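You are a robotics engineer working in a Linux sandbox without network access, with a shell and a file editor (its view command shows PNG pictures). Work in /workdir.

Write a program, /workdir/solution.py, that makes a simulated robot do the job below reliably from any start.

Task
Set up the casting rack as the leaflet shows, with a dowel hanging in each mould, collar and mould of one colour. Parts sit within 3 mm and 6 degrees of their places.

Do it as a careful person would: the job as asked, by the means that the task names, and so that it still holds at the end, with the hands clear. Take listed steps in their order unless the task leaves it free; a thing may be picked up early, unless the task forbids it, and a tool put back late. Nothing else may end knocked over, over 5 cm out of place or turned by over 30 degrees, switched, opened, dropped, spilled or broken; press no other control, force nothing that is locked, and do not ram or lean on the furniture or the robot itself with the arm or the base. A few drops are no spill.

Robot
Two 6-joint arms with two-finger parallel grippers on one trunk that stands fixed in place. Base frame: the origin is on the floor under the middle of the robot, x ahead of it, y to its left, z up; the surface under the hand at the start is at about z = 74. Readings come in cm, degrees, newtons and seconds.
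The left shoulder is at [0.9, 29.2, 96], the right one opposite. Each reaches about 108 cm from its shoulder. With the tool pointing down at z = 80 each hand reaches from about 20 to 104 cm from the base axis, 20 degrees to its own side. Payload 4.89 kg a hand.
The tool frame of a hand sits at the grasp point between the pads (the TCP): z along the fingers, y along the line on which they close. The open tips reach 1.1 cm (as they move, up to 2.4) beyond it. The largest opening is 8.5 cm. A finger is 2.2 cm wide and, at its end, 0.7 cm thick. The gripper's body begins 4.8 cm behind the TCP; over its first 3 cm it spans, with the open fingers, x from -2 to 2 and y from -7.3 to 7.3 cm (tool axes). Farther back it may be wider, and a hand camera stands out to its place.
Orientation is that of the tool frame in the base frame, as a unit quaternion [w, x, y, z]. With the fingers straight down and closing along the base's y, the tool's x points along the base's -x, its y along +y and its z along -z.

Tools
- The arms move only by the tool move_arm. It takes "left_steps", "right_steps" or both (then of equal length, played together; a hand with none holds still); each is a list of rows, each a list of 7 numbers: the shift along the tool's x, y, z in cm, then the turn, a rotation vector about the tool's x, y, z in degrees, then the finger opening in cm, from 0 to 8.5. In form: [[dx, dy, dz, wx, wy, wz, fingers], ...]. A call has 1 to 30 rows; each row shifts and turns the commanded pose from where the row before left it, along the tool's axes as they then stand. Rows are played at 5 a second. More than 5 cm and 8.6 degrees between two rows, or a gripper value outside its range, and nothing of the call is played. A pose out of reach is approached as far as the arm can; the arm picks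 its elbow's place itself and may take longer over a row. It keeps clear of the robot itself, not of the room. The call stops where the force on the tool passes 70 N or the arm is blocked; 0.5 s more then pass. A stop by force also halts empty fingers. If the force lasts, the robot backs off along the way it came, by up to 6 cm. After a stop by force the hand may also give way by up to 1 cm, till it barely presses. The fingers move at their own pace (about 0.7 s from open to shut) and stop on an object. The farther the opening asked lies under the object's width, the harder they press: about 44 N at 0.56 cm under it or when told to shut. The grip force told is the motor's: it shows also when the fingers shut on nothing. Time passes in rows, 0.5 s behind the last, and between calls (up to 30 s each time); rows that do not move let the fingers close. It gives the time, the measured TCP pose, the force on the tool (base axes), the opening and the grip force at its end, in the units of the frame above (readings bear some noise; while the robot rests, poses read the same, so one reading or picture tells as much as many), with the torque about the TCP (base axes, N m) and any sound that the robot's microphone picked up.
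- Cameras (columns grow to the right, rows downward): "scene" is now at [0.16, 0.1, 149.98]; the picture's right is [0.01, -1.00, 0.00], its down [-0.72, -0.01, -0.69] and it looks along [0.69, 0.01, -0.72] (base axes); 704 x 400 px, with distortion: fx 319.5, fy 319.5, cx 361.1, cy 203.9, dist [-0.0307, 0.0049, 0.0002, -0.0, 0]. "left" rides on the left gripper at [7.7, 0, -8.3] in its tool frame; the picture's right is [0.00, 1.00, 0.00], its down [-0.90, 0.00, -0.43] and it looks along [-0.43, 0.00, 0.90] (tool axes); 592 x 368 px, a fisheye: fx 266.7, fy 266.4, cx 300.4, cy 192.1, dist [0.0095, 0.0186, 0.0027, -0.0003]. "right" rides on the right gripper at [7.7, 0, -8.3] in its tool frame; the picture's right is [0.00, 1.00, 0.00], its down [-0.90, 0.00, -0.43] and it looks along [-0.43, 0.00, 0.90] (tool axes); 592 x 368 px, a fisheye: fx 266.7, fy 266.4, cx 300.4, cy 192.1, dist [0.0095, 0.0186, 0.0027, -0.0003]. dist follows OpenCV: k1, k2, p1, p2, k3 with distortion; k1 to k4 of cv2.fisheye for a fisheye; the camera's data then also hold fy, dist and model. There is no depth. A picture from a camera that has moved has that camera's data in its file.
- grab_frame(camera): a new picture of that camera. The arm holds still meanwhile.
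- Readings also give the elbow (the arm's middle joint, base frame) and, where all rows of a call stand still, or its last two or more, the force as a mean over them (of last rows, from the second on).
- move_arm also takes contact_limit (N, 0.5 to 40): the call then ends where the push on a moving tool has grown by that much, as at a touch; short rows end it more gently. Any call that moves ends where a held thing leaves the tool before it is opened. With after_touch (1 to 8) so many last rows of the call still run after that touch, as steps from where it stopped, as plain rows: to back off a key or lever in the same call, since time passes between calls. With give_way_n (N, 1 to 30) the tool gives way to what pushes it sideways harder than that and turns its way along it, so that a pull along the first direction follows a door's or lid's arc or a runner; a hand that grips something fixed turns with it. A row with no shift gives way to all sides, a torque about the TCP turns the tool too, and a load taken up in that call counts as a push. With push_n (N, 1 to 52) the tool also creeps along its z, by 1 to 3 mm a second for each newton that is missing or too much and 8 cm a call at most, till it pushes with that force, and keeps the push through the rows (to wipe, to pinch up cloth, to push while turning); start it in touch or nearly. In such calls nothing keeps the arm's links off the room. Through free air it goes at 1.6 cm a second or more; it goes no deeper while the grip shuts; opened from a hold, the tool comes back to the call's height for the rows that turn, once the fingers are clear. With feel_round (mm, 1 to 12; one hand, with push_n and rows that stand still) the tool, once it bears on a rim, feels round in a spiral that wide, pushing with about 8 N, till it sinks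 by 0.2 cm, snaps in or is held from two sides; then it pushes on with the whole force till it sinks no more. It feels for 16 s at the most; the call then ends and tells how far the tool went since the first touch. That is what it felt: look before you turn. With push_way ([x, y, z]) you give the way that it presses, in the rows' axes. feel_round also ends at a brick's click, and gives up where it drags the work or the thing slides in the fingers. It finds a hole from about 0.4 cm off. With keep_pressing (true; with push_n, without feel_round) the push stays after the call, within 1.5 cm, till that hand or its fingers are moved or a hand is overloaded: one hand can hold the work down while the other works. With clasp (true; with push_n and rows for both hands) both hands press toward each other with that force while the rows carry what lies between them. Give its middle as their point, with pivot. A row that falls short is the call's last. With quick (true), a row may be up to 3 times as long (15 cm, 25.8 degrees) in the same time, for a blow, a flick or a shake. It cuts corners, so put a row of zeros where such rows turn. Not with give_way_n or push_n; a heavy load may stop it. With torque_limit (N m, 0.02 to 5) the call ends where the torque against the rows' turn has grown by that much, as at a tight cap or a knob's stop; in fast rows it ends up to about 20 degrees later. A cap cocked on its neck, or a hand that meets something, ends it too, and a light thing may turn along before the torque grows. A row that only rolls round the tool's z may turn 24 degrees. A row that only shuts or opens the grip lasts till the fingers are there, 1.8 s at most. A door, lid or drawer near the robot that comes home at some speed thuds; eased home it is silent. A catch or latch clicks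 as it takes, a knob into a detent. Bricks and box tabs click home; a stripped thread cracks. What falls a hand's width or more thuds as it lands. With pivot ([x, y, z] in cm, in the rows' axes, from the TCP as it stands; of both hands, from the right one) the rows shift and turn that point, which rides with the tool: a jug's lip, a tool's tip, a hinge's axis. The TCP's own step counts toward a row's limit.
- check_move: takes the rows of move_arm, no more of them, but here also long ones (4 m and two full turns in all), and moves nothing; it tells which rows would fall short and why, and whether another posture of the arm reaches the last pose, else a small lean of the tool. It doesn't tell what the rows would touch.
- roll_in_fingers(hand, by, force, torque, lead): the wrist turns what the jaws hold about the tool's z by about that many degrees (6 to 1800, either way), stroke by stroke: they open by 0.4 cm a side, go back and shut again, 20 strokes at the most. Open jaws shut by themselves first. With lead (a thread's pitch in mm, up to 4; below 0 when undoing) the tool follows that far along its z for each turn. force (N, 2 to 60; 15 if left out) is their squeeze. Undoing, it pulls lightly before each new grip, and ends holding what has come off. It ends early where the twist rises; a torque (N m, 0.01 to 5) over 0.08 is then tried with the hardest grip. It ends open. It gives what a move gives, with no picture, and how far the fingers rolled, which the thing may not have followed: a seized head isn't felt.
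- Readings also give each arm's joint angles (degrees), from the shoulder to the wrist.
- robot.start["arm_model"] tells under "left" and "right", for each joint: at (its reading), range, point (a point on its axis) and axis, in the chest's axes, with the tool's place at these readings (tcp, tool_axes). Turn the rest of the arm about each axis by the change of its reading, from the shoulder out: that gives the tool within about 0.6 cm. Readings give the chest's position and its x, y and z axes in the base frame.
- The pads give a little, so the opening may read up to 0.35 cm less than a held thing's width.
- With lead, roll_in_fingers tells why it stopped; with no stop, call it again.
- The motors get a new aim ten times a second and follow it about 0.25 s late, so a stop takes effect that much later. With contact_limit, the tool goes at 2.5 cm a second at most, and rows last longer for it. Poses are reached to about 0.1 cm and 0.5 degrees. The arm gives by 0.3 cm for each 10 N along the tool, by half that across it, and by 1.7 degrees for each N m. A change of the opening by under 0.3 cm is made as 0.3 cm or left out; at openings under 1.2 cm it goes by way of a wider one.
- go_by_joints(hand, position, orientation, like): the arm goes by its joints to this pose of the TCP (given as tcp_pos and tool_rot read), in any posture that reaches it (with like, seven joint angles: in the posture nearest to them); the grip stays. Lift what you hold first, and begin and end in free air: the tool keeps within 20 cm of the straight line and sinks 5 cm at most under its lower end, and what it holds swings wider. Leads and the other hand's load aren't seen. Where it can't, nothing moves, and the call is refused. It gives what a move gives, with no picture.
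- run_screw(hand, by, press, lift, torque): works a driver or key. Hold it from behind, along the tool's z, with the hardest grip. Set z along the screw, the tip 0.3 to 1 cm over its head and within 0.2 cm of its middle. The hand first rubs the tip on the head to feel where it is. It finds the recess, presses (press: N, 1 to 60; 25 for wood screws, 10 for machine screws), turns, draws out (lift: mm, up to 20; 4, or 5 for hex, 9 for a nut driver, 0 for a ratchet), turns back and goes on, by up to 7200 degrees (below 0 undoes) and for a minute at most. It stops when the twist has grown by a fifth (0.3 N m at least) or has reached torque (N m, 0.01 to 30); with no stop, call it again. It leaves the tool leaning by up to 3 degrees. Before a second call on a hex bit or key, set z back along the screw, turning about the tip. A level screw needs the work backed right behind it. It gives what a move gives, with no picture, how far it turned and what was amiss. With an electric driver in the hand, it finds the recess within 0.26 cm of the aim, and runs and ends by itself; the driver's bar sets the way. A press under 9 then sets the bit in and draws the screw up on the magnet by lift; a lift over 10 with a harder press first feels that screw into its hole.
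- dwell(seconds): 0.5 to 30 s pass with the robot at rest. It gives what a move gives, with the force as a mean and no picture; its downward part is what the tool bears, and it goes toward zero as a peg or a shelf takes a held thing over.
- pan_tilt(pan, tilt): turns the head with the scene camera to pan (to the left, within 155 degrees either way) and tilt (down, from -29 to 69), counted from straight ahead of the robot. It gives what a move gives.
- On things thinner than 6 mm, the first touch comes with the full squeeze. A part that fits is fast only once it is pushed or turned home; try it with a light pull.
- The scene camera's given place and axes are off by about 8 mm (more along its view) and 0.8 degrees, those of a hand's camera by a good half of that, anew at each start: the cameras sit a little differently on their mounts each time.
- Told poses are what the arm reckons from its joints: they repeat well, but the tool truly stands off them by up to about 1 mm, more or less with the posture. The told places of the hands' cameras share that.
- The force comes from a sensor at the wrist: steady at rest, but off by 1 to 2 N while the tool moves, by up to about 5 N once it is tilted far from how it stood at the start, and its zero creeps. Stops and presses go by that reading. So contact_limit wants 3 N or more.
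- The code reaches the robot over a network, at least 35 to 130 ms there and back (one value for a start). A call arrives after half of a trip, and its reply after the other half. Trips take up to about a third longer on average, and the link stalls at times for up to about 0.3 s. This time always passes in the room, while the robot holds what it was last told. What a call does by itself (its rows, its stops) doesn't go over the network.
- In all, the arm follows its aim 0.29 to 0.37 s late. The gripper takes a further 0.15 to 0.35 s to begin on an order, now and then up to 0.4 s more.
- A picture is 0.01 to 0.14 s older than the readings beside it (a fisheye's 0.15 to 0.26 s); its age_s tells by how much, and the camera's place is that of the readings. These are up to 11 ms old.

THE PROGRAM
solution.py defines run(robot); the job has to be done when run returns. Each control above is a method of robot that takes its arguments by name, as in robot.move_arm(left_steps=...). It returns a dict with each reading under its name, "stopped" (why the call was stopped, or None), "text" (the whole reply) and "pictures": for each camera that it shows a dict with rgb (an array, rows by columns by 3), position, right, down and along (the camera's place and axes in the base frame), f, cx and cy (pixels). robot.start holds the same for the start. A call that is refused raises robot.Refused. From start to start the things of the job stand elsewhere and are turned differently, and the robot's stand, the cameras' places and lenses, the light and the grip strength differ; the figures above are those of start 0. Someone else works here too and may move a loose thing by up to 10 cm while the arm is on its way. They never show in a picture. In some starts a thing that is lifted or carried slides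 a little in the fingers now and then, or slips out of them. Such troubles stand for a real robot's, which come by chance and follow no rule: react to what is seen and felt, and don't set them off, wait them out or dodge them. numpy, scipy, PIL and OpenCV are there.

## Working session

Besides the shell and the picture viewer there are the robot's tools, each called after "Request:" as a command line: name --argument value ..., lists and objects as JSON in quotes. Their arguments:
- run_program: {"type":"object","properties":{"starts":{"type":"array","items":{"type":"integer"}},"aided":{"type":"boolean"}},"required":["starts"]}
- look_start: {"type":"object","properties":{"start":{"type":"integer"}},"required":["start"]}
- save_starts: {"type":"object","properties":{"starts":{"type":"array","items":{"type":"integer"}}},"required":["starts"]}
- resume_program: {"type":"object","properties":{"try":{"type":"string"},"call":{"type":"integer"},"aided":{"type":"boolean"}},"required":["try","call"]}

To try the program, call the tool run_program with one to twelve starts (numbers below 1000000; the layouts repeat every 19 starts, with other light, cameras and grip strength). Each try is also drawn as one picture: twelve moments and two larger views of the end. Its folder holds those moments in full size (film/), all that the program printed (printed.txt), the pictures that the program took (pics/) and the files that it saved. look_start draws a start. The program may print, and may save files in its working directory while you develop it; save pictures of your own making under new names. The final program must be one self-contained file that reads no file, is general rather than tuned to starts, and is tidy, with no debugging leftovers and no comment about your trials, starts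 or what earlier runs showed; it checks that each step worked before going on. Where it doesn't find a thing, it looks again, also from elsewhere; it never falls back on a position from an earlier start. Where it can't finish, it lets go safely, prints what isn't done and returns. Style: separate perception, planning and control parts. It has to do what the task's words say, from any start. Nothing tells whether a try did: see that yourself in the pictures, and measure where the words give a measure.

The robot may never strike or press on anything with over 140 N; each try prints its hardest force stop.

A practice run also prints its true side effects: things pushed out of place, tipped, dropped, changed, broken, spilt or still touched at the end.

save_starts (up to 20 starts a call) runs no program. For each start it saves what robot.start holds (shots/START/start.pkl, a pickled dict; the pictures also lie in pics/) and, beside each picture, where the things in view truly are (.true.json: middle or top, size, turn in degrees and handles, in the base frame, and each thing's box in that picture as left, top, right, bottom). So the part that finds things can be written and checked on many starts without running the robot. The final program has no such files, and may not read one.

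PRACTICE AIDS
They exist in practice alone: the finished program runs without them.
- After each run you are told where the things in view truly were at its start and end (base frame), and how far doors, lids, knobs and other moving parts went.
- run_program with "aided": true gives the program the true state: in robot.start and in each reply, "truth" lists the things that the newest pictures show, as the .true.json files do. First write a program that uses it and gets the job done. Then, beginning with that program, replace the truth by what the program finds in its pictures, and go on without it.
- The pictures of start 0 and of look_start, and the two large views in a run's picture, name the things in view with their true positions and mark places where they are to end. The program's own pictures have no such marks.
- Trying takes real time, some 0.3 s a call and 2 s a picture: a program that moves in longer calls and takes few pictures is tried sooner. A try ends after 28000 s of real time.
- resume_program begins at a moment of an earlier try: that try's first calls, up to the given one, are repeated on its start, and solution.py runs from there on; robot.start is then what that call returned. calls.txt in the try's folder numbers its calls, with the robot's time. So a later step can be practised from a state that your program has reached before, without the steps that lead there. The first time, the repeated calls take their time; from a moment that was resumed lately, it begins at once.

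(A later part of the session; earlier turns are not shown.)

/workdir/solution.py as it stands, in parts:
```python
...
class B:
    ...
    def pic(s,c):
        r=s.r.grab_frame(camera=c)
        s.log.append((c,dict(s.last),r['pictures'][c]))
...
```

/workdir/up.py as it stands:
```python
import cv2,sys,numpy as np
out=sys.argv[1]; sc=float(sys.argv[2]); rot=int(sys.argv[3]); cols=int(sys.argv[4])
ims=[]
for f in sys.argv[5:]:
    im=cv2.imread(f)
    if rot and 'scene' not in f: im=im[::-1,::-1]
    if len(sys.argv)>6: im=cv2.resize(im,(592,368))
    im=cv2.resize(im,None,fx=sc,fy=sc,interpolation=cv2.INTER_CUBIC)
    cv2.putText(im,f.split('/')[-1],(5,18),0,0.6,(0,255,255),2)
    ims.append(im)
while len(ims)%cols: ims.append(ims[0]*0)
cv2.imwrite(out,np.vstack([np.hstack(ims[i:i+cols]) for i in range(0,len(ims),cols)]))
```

```bash
cd /workdir; d=$(ls -d runs/* | tail -1); echo $d; head -44 $d/printed.txt; tail -3 $d/printed.txt
```

```text
runs/004_start1
go right t 2.3 cmd [ 55. -50. 105.] err [0.01 0.05 0.  ] [0. 0. 0.] None [0.0, -0.3, -0.2] 8.52
go left t 4.4 cmd [72.  5. 95.] err [-0.06 -0.03  0.04] [ 0.23 -0.02 -0.02] None [0.1, 0.3, 0.1] 8.52
dwell left t 5.6 cmd [72.  5. 95.] err [-0.04 -0.02 -0.04] [ 0.11 -0.13 -0.01] None [0.1, 0.4, 0.4] 8.52
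dwell left t 6.7 cmd [72.  5. 95.] err [-0.04 -0.02 -0.04] [ 0.11 -0.13 -0.01] None [0.6, 0.4, 0.8] 8.52
go left t 8.1 cmd [72.  5. 95.] err [-0.04 -0.02 -0.04] [ 0.11 -0.13 -0.01] None [0.1, 0.5, 0.6] 8.52
go left t 9.4 cmd [72.  5. 95.] err [-0.04 -0.02 -0.04] [ 0.11 -0.13 -0.01] None [0.5, 0.5, 0.6] 8.52
go left t 10.7 cmd [72.  5. 95.] err [-0.04 -0.02 -0.04] [ 0.11 -0.13 -0.01] None [0.4, 0.4, 0.4] 8.52
go left t 12.0 cmd [72.  5. 95.] err [-0.04 -0.02 -0.04] [ 0.11 -0.13 -0.01] None [0.3, 0.6, 0.2] 8.52
go left t 13.3 cmd [72.  5. 95.] err [-0.04 -0.02 -0.04] [ 0.11 -0.13 -0.01] None [0.2, 0.5, 0.7] 8.52
go left t 14.6 cmd [72.03  5.   95.  ] err [ 0.03 -0.01 -0.02] [ 0.11 -0.13 -0.01] None [0.2, 0.2, 0.6] 8.52
go left t 15.9 cmd [72.06  5.   95.  ] err [-0.01 -0.01 -0.02] [ 0.11 -0.13 -0.01] None [-0.3, 0.5, 0.9] 8.52
go left t 17.2 cmd [72.09  5.   95.  ] err [-0.04 -0.01 -0.01] [ 0.11 -0.13 -0.01] None [0.1, 0.1, 0.5] 8.52
go left t 18.5 cmd [72.12  5.   95.  ] err [ 0.    0.   -0.01] [ 0.11 -0.13 -0.01] None [-0.7, 0.3, 0.8] 8.52
go left t 19.8 cmd [72.15  5.   95.  ] err [-0.03  0.   -0.01] [ 0.11 -0.13 -0.01] None [-0.8, 0.4, 0.5] 8.52
go left t 21.1 cmd [72.  5. 95.] err [ 0.   -0.01  0.  ] [ 0.11 -0.13 -0.01] None [-0.6, 0.3, 0.8] 8.52
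go left t 22.4 cmd [72.  5. 95.] err [ 0.   -0.01 -0.01] [ 0.11 -0.13 -0.11] None [-0.2, 0.5, 0.6] 8.52
go left t 23.7 cmd [72.  5. 95.] err [ 0.    0.   -0.01] [ 0.11 -0.13 -0.21] None [-0.5, 0.3, 1.1] 8.52
go left t 25.0 cmd [72.  5. 95.] err [ 0.   -0.01 -0.01] [ 0.11 -0.13 -0.31] None [-0.6, 0.6, 0.8] 8.52
go left t 26.3 cmd [72.  5. 95.] err [0. 0. 0.] [ 0.04 -0.13  0.06] None [-0.4, 0.4, 0.8] 8.52
go left t 27.6 cmd [72.  5. 95.] err [ 0.   -0.01 -0.01] [ 0.04 -0.13 -0.04] None [-0.6, 0.7, 0.8] 8.52
go left t 31.1 cmd [72.  5. 90.] err [ 0.01 -0.02  0.01] [-0.06  0.02  0.24] None [-0.1, -0.8, 0.5] 8.52
dwell left t 32.3 cmd [72.  5. 90.] err [ 0.01 -0.02  0.  ] [-0.06  0.02  0.24] None [-0.1, -0.9, 0.3] 8.52
go left t 34.0 cmd [72. 15. 86.] err [-0.02  0.    0.07] [-0.06  0.02  0.24] None [0.0, -0.9, 0.3] 8.52
dwell left t 35.2 cmd [72. 15. 86.] err [-0.02 -0.02  0.07] [-0.06  0.02  0.24] None [0.0, -1.0, 0.2] 8.52
go left t 37.5 cmd [76. -8. 86.] err [ 0.01  0.01 -0.03] [ 0.08 -0.08  0.16] None [0.0, 0.6, 0.1] 8.52
dwell left t 38.7 cmd [76. -8. 86.] err [ 0.01  0.01 -0.02] [ 0.08 -0.08  0.16] None [-0.4, 0.8, 0.1] 8.52
go left t 41.0 cmd [70. -2. 88.] err [ 0.03 -0.01  0.03] [ 0.1  -0.15 -0.05] None [0.1, -0.2, 0.5] 8.52
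dwell left t 42.2 cmd [70. -2. 88.] err [ 0.03 -0.02  0.01] [ 0.21 -0.11 -0.06] None [0.3, 0.1, 0.4] 8.52
go left t 44.6 cmd [72. 18. 84.] err [-0.05 -0.02 -0.02] [0.06 0.04 0.34] None [0.2, 0.7, 1.1] 8.52
dwell left t 45.7 cmd [72. 18. 84.] err [-0.05 -0.04 -0.01] [0.06 0.04 0.34] None [0.1, 0.8, 1.3] 8.52
go left t 47.7 cmd [72.  5. 84.] err [ 0.05 -0.03  0.05] [0.06 0.04 0.34] None [0.3, 1.1, 0.4] 8.52
dwell left t 48.8 cmd [72.  5. 84.] err [ 0.05 -0.01  0.06] [0.06 0.04 0.34] None [0.5, 1.3, 0.6] 8.52
go left t 50.8 cmd [72. -9. 84.] err [ 0.03 -0.04 -0.02] [0.06 0.15 0.34] None [0.1, 1.7, 1.0] 8.52
dwell left t 52.0 cmd [72. -9. 84.] err [ 0.05 -0.02  0.  ] [0.06 0.04 0.34] None [0.2, 1.7, 0.8] 8.52
go left t 54.5 cmd [70. 14. 88.] err [ 0.05 -0.03  0.06] [-0.11  0.04  0.08] None [0.0, -0.5, 0.0] 8.52
dwell left t 55.7 cmd [70. 14. 88.] err [ 0.06 -0.04  0.06] [-0.11  0.04  0.08] None [0.2, -0.2, -0.4] 8.52
go left t 58.0 cmd [72.  5. 90.] err [ 0.03 -0.09 -0.04] [-0.1   0.14  0.26] None [-0.6, 0.9, -0.7] 8.52
dwell left t 59.2 cmd [72.  5. 90.] err [ 0.03 -0.08 -0.03] [-0.18  0.06  0.25] None [-1.0, 0.9, -0.3] 8.52
go left t 61.0 cmd [72. -5. 86.] err [ 0.03 -0.01  0.03] [-0.1   0.14  0.26] None [-0.1, 1.0, -0.5] 8.52
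dwell left t 62.1 cmd [72. -5. 86.] err [0.03 0.   0.03] [-0.18  0.06  0.25] None [-0.5, 1.4, -0.4] 8.52
go left t 64.5 cmd [70. 18. 86.] err [ 0.02 -0.06 -0.03] [ 0.24 -0.24  0.16] None [-0.5, 0.3, 0.4] 8.52
dwell left t 65.6 cmd [70. 18. 86.] err [ 0.02 -0.06 -0.02] [ 0.32 -0.16  0.16] None [-0.1, 0.3, 0.6] 8.52
go left t 69.2 cmd [68.  5. 88.] err [ 0.07 -0.04  0.06] [-0.02 -0.28  0.11] None [0.2, -0.2, -1.3] 8.52
dwell left t 70.4 cmd [68.  5. 88.] err [ 0.07 -0.03  0.05] [-0.02 -0.28  0.11] None [0.0, -0.4, -1.3] 8.52
go right t 200.1 cmd [ 88. -24.  92.] err [ 8.44 -1.44  1.39] [ 1.34 -3.1  13.69] None [0.2, -0.6, 0.2] 8.52
dwell right t 201.3 cmd [ 88. -24.  92.] err [ 8.44 -1.43  1.4 ] [ 1.34 -3.1  13.69] None [0.1, -0.8, 0.2] 8.52
{'stopped': None, 'text': 'right hand would fall short: row 1 (row 1: joint 3 at its end (1 is at the shoulder); short by 24.1 cm and 0.0 degrees; no clear posture reaches the last pose from here)', 'right hand would fall short': 'row 1 (row 1: joint 3 at its end (1 is at the shoulder); short by 24.1 cm and 0.0 degrees; no clear posture reaches the last pose from here)', 'pictures': {}}
```

```bash
cd /workdir; d=runs/004_start1; grep -v dwell $d/printed.txt | sed -n '48,66p' | cut -c1-150; python3 - <<'E'
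import pickle
L=pickle.load(open('runs/004_start1/log.pkl','rb'))
for i,(c,r,p) in enumerate(L):
    if i in (1,8,9,10,33,34,35,38,39,40): print(i,c,r[c+'_tcp_pos'],r[c+'_joint angles'],[k+':'+str(v) for k,v in r.items() if k not in L[0][1] or 'allow' in k])
E
python3 up.py v/a.png 0.66 1 4 $(ls $d/pics/*left.png | tail -n +2| head -32)
```

```text
go left t 125.6 cmd [ 60.  40. 100.] err [-0.05  0.01 -0.01] [ 0.   -0.11 -0.11] None [0.4, -0.6, -0.4] 2.04
go left t 127.8 cmd [ 60.  40. 100.] err [-0.05  0.01 -0.01] [ 0.   -0.11 -0.11] None [0.3, -0.5, -0.2] 1.04
go left t 129.9 cmd [ 60.  40. 100.] err [-0.05  0.01 -0.01] [ 0.   -0.11 -0.11] None [0.4, -0.4, -0.3] 0.0
go right t 133.5 cmd [72. -8. 95.] err [ 0.    0.04 -0.02] [-0.01 -0.13 -0.11] None [0.0, -0.7, 0.7] 8.52
go right t 138.2 cmd [72.  5. 90.] err [ 0.04 -0.01 -0.02] [ 0.1 -0.   0. ] None [-0.3, -0.1, 0.2] 8.52
go right t 141.3 cmd [76. -8. 86.] err [0.02 0.05 0.  ] [ 0.16 -0.    0.  ] None [-0.5, -0.1, 0.7] 8.52
go right t 144.9 cmd [70. -2. 88.] err [ 0.    0.03 -0.02] [-0.01 -0.19  0.  ] None [0.6, -0.3, -0.1] 8.52
go right t 147.8 cmd [72. 18. 84.] err [-0.69 -6.13  1.16] [ 1.26 -3.07 13.78] None [0.2, 0.0, 0.5] 8.52
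go right t 151.6 cmd [72. -9. 84.] err [ 5.78 -5.4   0.72] [ 1.26 -3.07 13.78] None [-0.1, 0.6, 0.0] 8.52
go right t 155.3 cmd [70. 14. 88.] err [ 0.13 -6.63  1.01] [ 1.31 -3.15 13.64] None [-0.2, -1.0, 0.3] 8.52
go right t 158.8 cmd [72.  5. 90.] err [ 2.15 -5.96  0.92] [ 1.2  -3.26 13.98] None [0.1, -0.6, 0.2] 8.52
go right t 161.7 cmd [72. -5. 86.] err [ 4.72 -5.57  0.79] [ 1.2  -3.26 13.98] None [-0.4, -0.1, 0.6] 8.52
go right t 166.4 cmd [68.  5. 88.] err [ 2.31 -6.82  0.74] [ 1.4  -3.24 13.9 ] None [0.5, -1.0, 0.3] 8.52
go right t 169.6 cmd [72.  5. 92.] err [ 2.05 -6.06  0.96] [ 1.3  -3.26 13.63] None [0.5, -1.4, 0.8] 8.52
go right t 173.3 cmd [72.  5. 92.] err [ 2.05 -6.03  0.98] [ 1.26 -3.19 13.77] None [0.3, 0.6, -0.2] 8.52
go right t 177.0 cmd [ 66. -18.  84.] err [ 8.08 -6.51  0.31] [ 1.15 -3.1  13.68] None [0.1, -0.1, 0.7] 8.52
go right t 181.1 cmd [ 64. -18.  84.] err [ 8.14 -7.01  0.17] [ 0.98 -3.24 13.81] None [0.1, -0.4, -0.4] 8.52
go right t 185.2 cmd [80. -8. 82.] err [ 5.36 -3.43  1.17] [ 1.22 -3.17 13.72] None [0.1, -0.9, 0.4] 8.52
go right t 188.6 cmd [ 80. -22.  92.] err [ 8.2  -3.38  0.96] [ 1.22 -3.17 13.72] None [0.1, -0.4, 0.3] 8.52
1 left [72.01, 4.98, 90.0] [16.0, 38.8, 0.0, 75.0, 116.5, 80.4, 106.4] []
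8 left [70.06, 13.96, 88.06] [12.6, 34.7, 0.0, 83.8, 118.4, 89.9, -32.4] []
9 left [72.03, 4.92, 89.97] [22.0, 43.9, 0.0, 64.1, 104.2, 99.1, -67.3] []
10 left [72.03, -5.0, 86.03] [28.5, 54.5, 0.0, 50.2, 99.9, 98.6, -60.8] []
33 right [72.04, 4.99, 89.99] [28.5, 52.9, 0.0, 47.4, 95.5, 98.7, -61.1] []
34 right [76.01, -7.94, 86.0] [16.0, 46.0, 0.0, 66.9, 113.0, 89.9, -74.0] []
35 right [70.0, -1.97, 87.98] [23.0, 47.0, 0.0, 60.2, 98.0, 93.7, -21.7] []
38 right [70.13, 7.37, 89.0] [28.0, 47.2, 0.0, 61.2, 111.8, 90.0, 59.4] []
39 right [74.15, -0.95, 90.91] [18.1, 42.9, 0.0, 66.7, 113.8, 79.5, 94.2] []
40 right [76.71, -10.55, 86.8] [10.5, 42.8, 0.0, 73.0, 118.5, 79.0, 86.5] []
```

View /workdir/v/a.png

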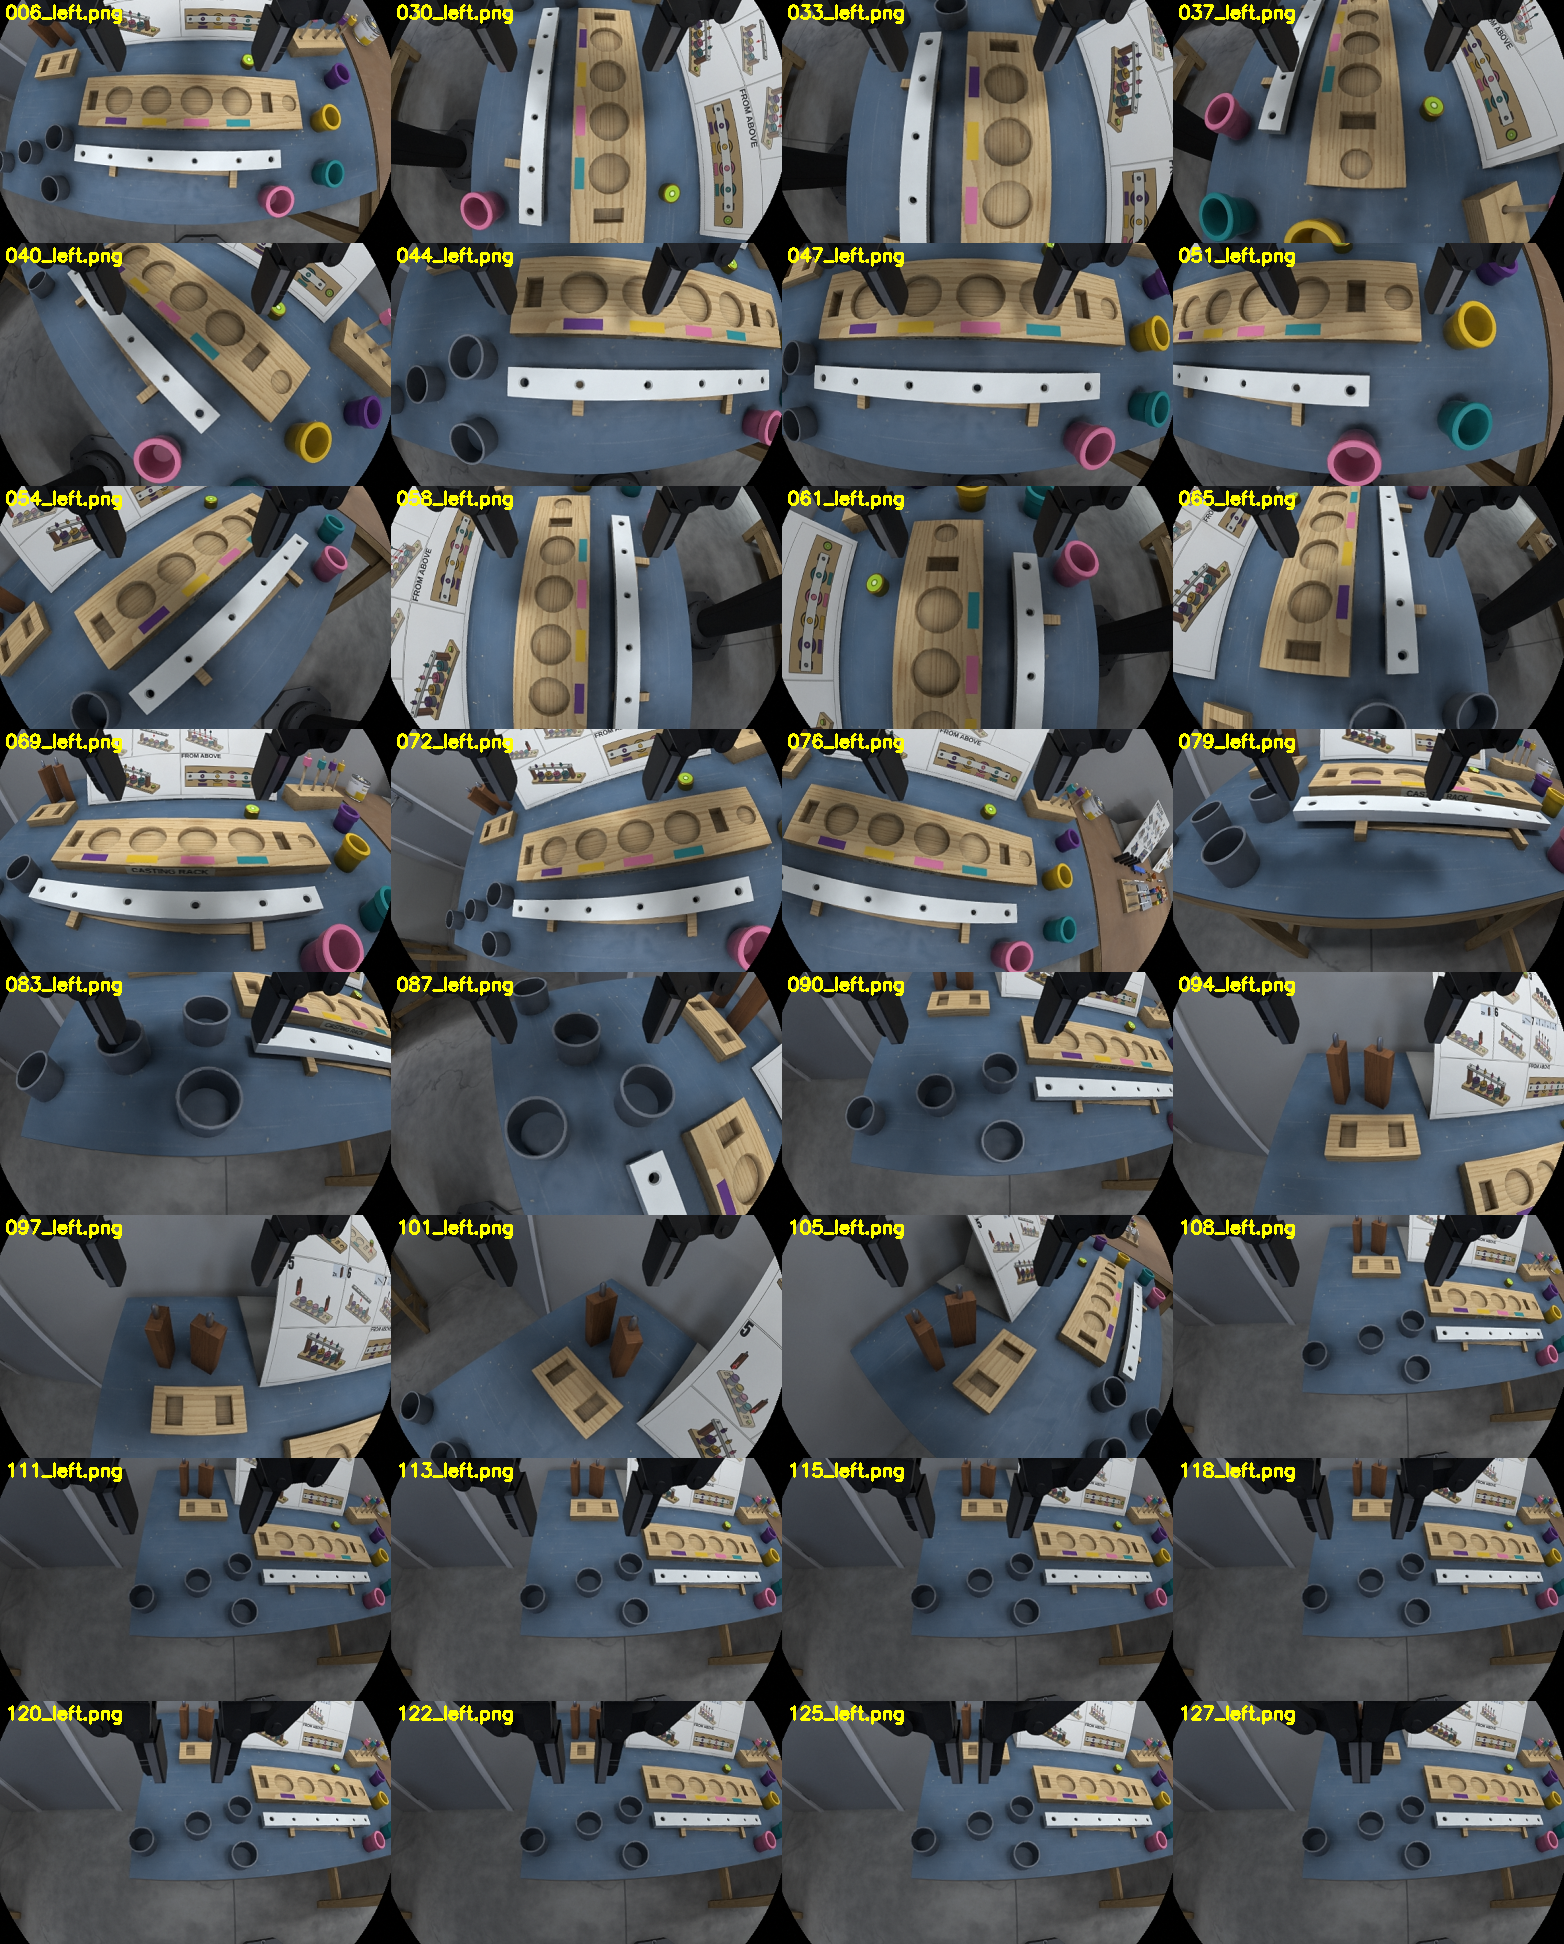

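```bash
cd /workdir; mkdir -p dev; cat > dev/cam0.py <<'E'
import numpy as np, cv2, pickle, json
from scipy.spatial.transform import Rotation as Rot
class V:
    def __init__(s,pic,hand,corr=None):
        s.hand=hand; s.rgb=pic['rgb']; s.p0=np.array(pic['position'],float)
        R=np.stack([pic['right'],pic['down'],pic['along']],1); u,_,vt=np.linalg.svd(R); s.R0=u@vt
        s.f=np.array([pic['f'],pic['fy']]); s.c=np.array([pic['cx'],pic['cy']]); s.k=np.array(pic['dist']); s.set(np.zeros(6) if corr is None else corr)
    def set(s,c):
        s.p=s.p0+s.R0@c[:3]; s.R=s.R0@Rot.from_rotvec(c[3:]).as_matrix()
    def proj(s,P):
        q=(P-s.p)@s.R; r=np.hypot(q[...,0],q[...,1])+1e-9; th=np.arctan2(r,q[...,2]); t2=th*th; k=s.k
        d=th*(1+t2*(k[0]+t2*(k[1]+t2*(k[2]+t2*k[3]))))
        return q[...,:2]*(d/r)[...,None]*s.f+s.c
    def ortho(s,o,ex,ey,w,h,res):
        u=(np.arange(int(w*res))+.5)/res-w/2; v=(np.arange(int(h*res))+.5)/res-h/2
        P=np.array(o)+u[None,:,None]*np.array(ex)+v[:,None,None]*np.array(ey)
        m=s.proj(P).astype(np.float32)
        return cv2.remap(s.rgb,m[...,0],m[...,1],cv2.INTER_CUBIC)
E
cat > dev/o1.py <<'E'
from cam0 import *
L=pickle.load(open('runs/004_start1/log.pkl','rb'))
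a=np.radians(-91); ex=np.array([np.cos(a),np.sin(a),0]); ey=-np.array([-np.sin(a),np.cos(a),0])
ims=[]
for i in (0,11,1,9):
    v=V(L[i][2],L[i][0]); im=v.ortho([75.8,5.2,76.2],ex,ey,44,12,35)[...,::-1].copy()
    for x in range(-22,23): cv2.line(im,(int((x+22)*35),0),(int((x+22)*35),14 if x%5 else 28),(0,0,255),1)
    for y in range(-6,7): cv2.line(im,(0,int((y+6)*35)),(14 if y%5 else 28,int((y+6)*35)),(0,0,255),1)
    cv2.rectangle(im,(int(1.7*35),int(1.2*35)),(int(42.3*35),int(10.8*35)),(0,255,0),1)
    ims.append(im)
cv2.imwrite('v/a.png',np.vstack(ims))
c,r,p=L[3]
from scipy.spatial.transform import Rotation as Rot
for i in (0,3,5,12,33,35):
    c,r,p=L[i]; q=r[c+'_tool_rot']; R=Rot.from_quat(q[1:]+q[:1]).as_matrix(); v=V(p,c)
    print(R.T@(v.p0-r[c+'_tcp_pos']),Rot.from_matrix(R.T@v.R0).as_euler('ZXZ',degrees=True))
E
PYTHONPATH=dev python3 dev/o1.py
```

```text
Traceback (most recent call last):
  File "/workdir/dev/o1.py", line 1, in <module>
    from cam0 import *
  File "/workdir/dev/cam0.py", line 1, in <module>
    import numpy as np, cv2, pickle, json
ModuleNotFoundError: No module named 'cv2'
```

View /workdir/v/a.png

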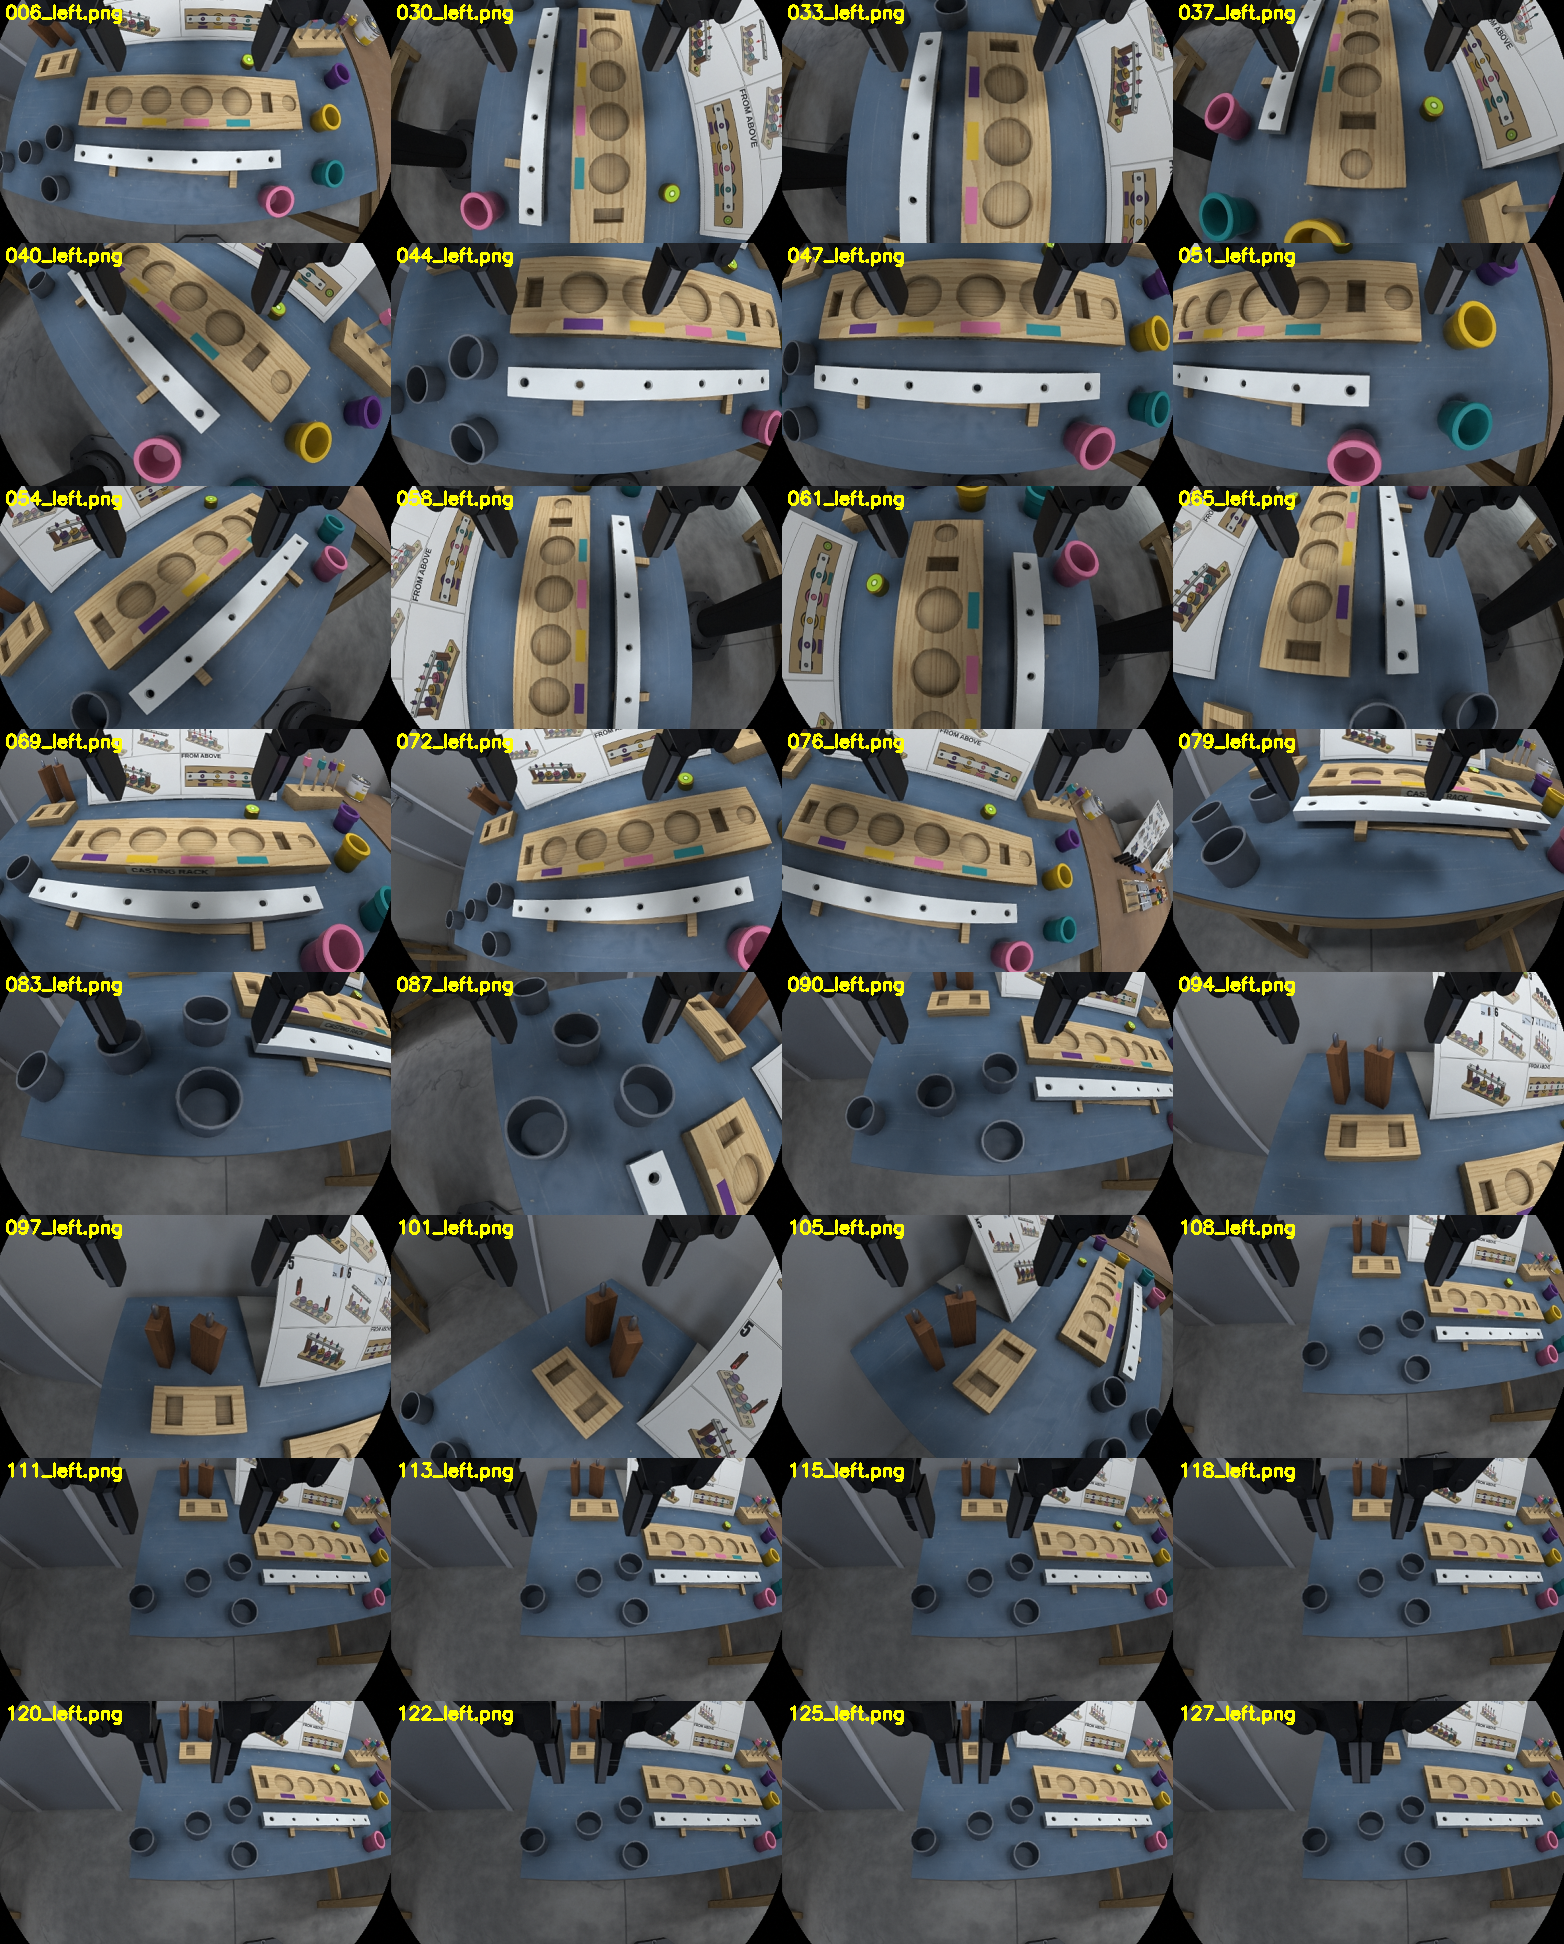

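```bash
cd /workdir; rm v/a.png; python3 dev/o1.py
```

```text
[ 7.66641547 -0.01201842 -8.35964888] [-89.87170514  25.3628461  179.82502648]
[ 7.74837963 -0.04984026 -8.33089006] [-90.03444997  25.44883495 179.98898417]
[ 7.63656705 -0.03361452 -8.35964196] [-89.73159844  25.36612026 179.74035639]
[ 7.62552546 -0.04204723 -8.32968748] [-89.92305936  25.41934029 179.98365364]
[ 7.68028036  0.01019852 -8.35421987] [ -90.09461056   25.47760483 -179.90987402]
[ 7.67224605  0.02251169 -8.35166652] [-89.95031779  25.47292088 179.8916766 ]
```

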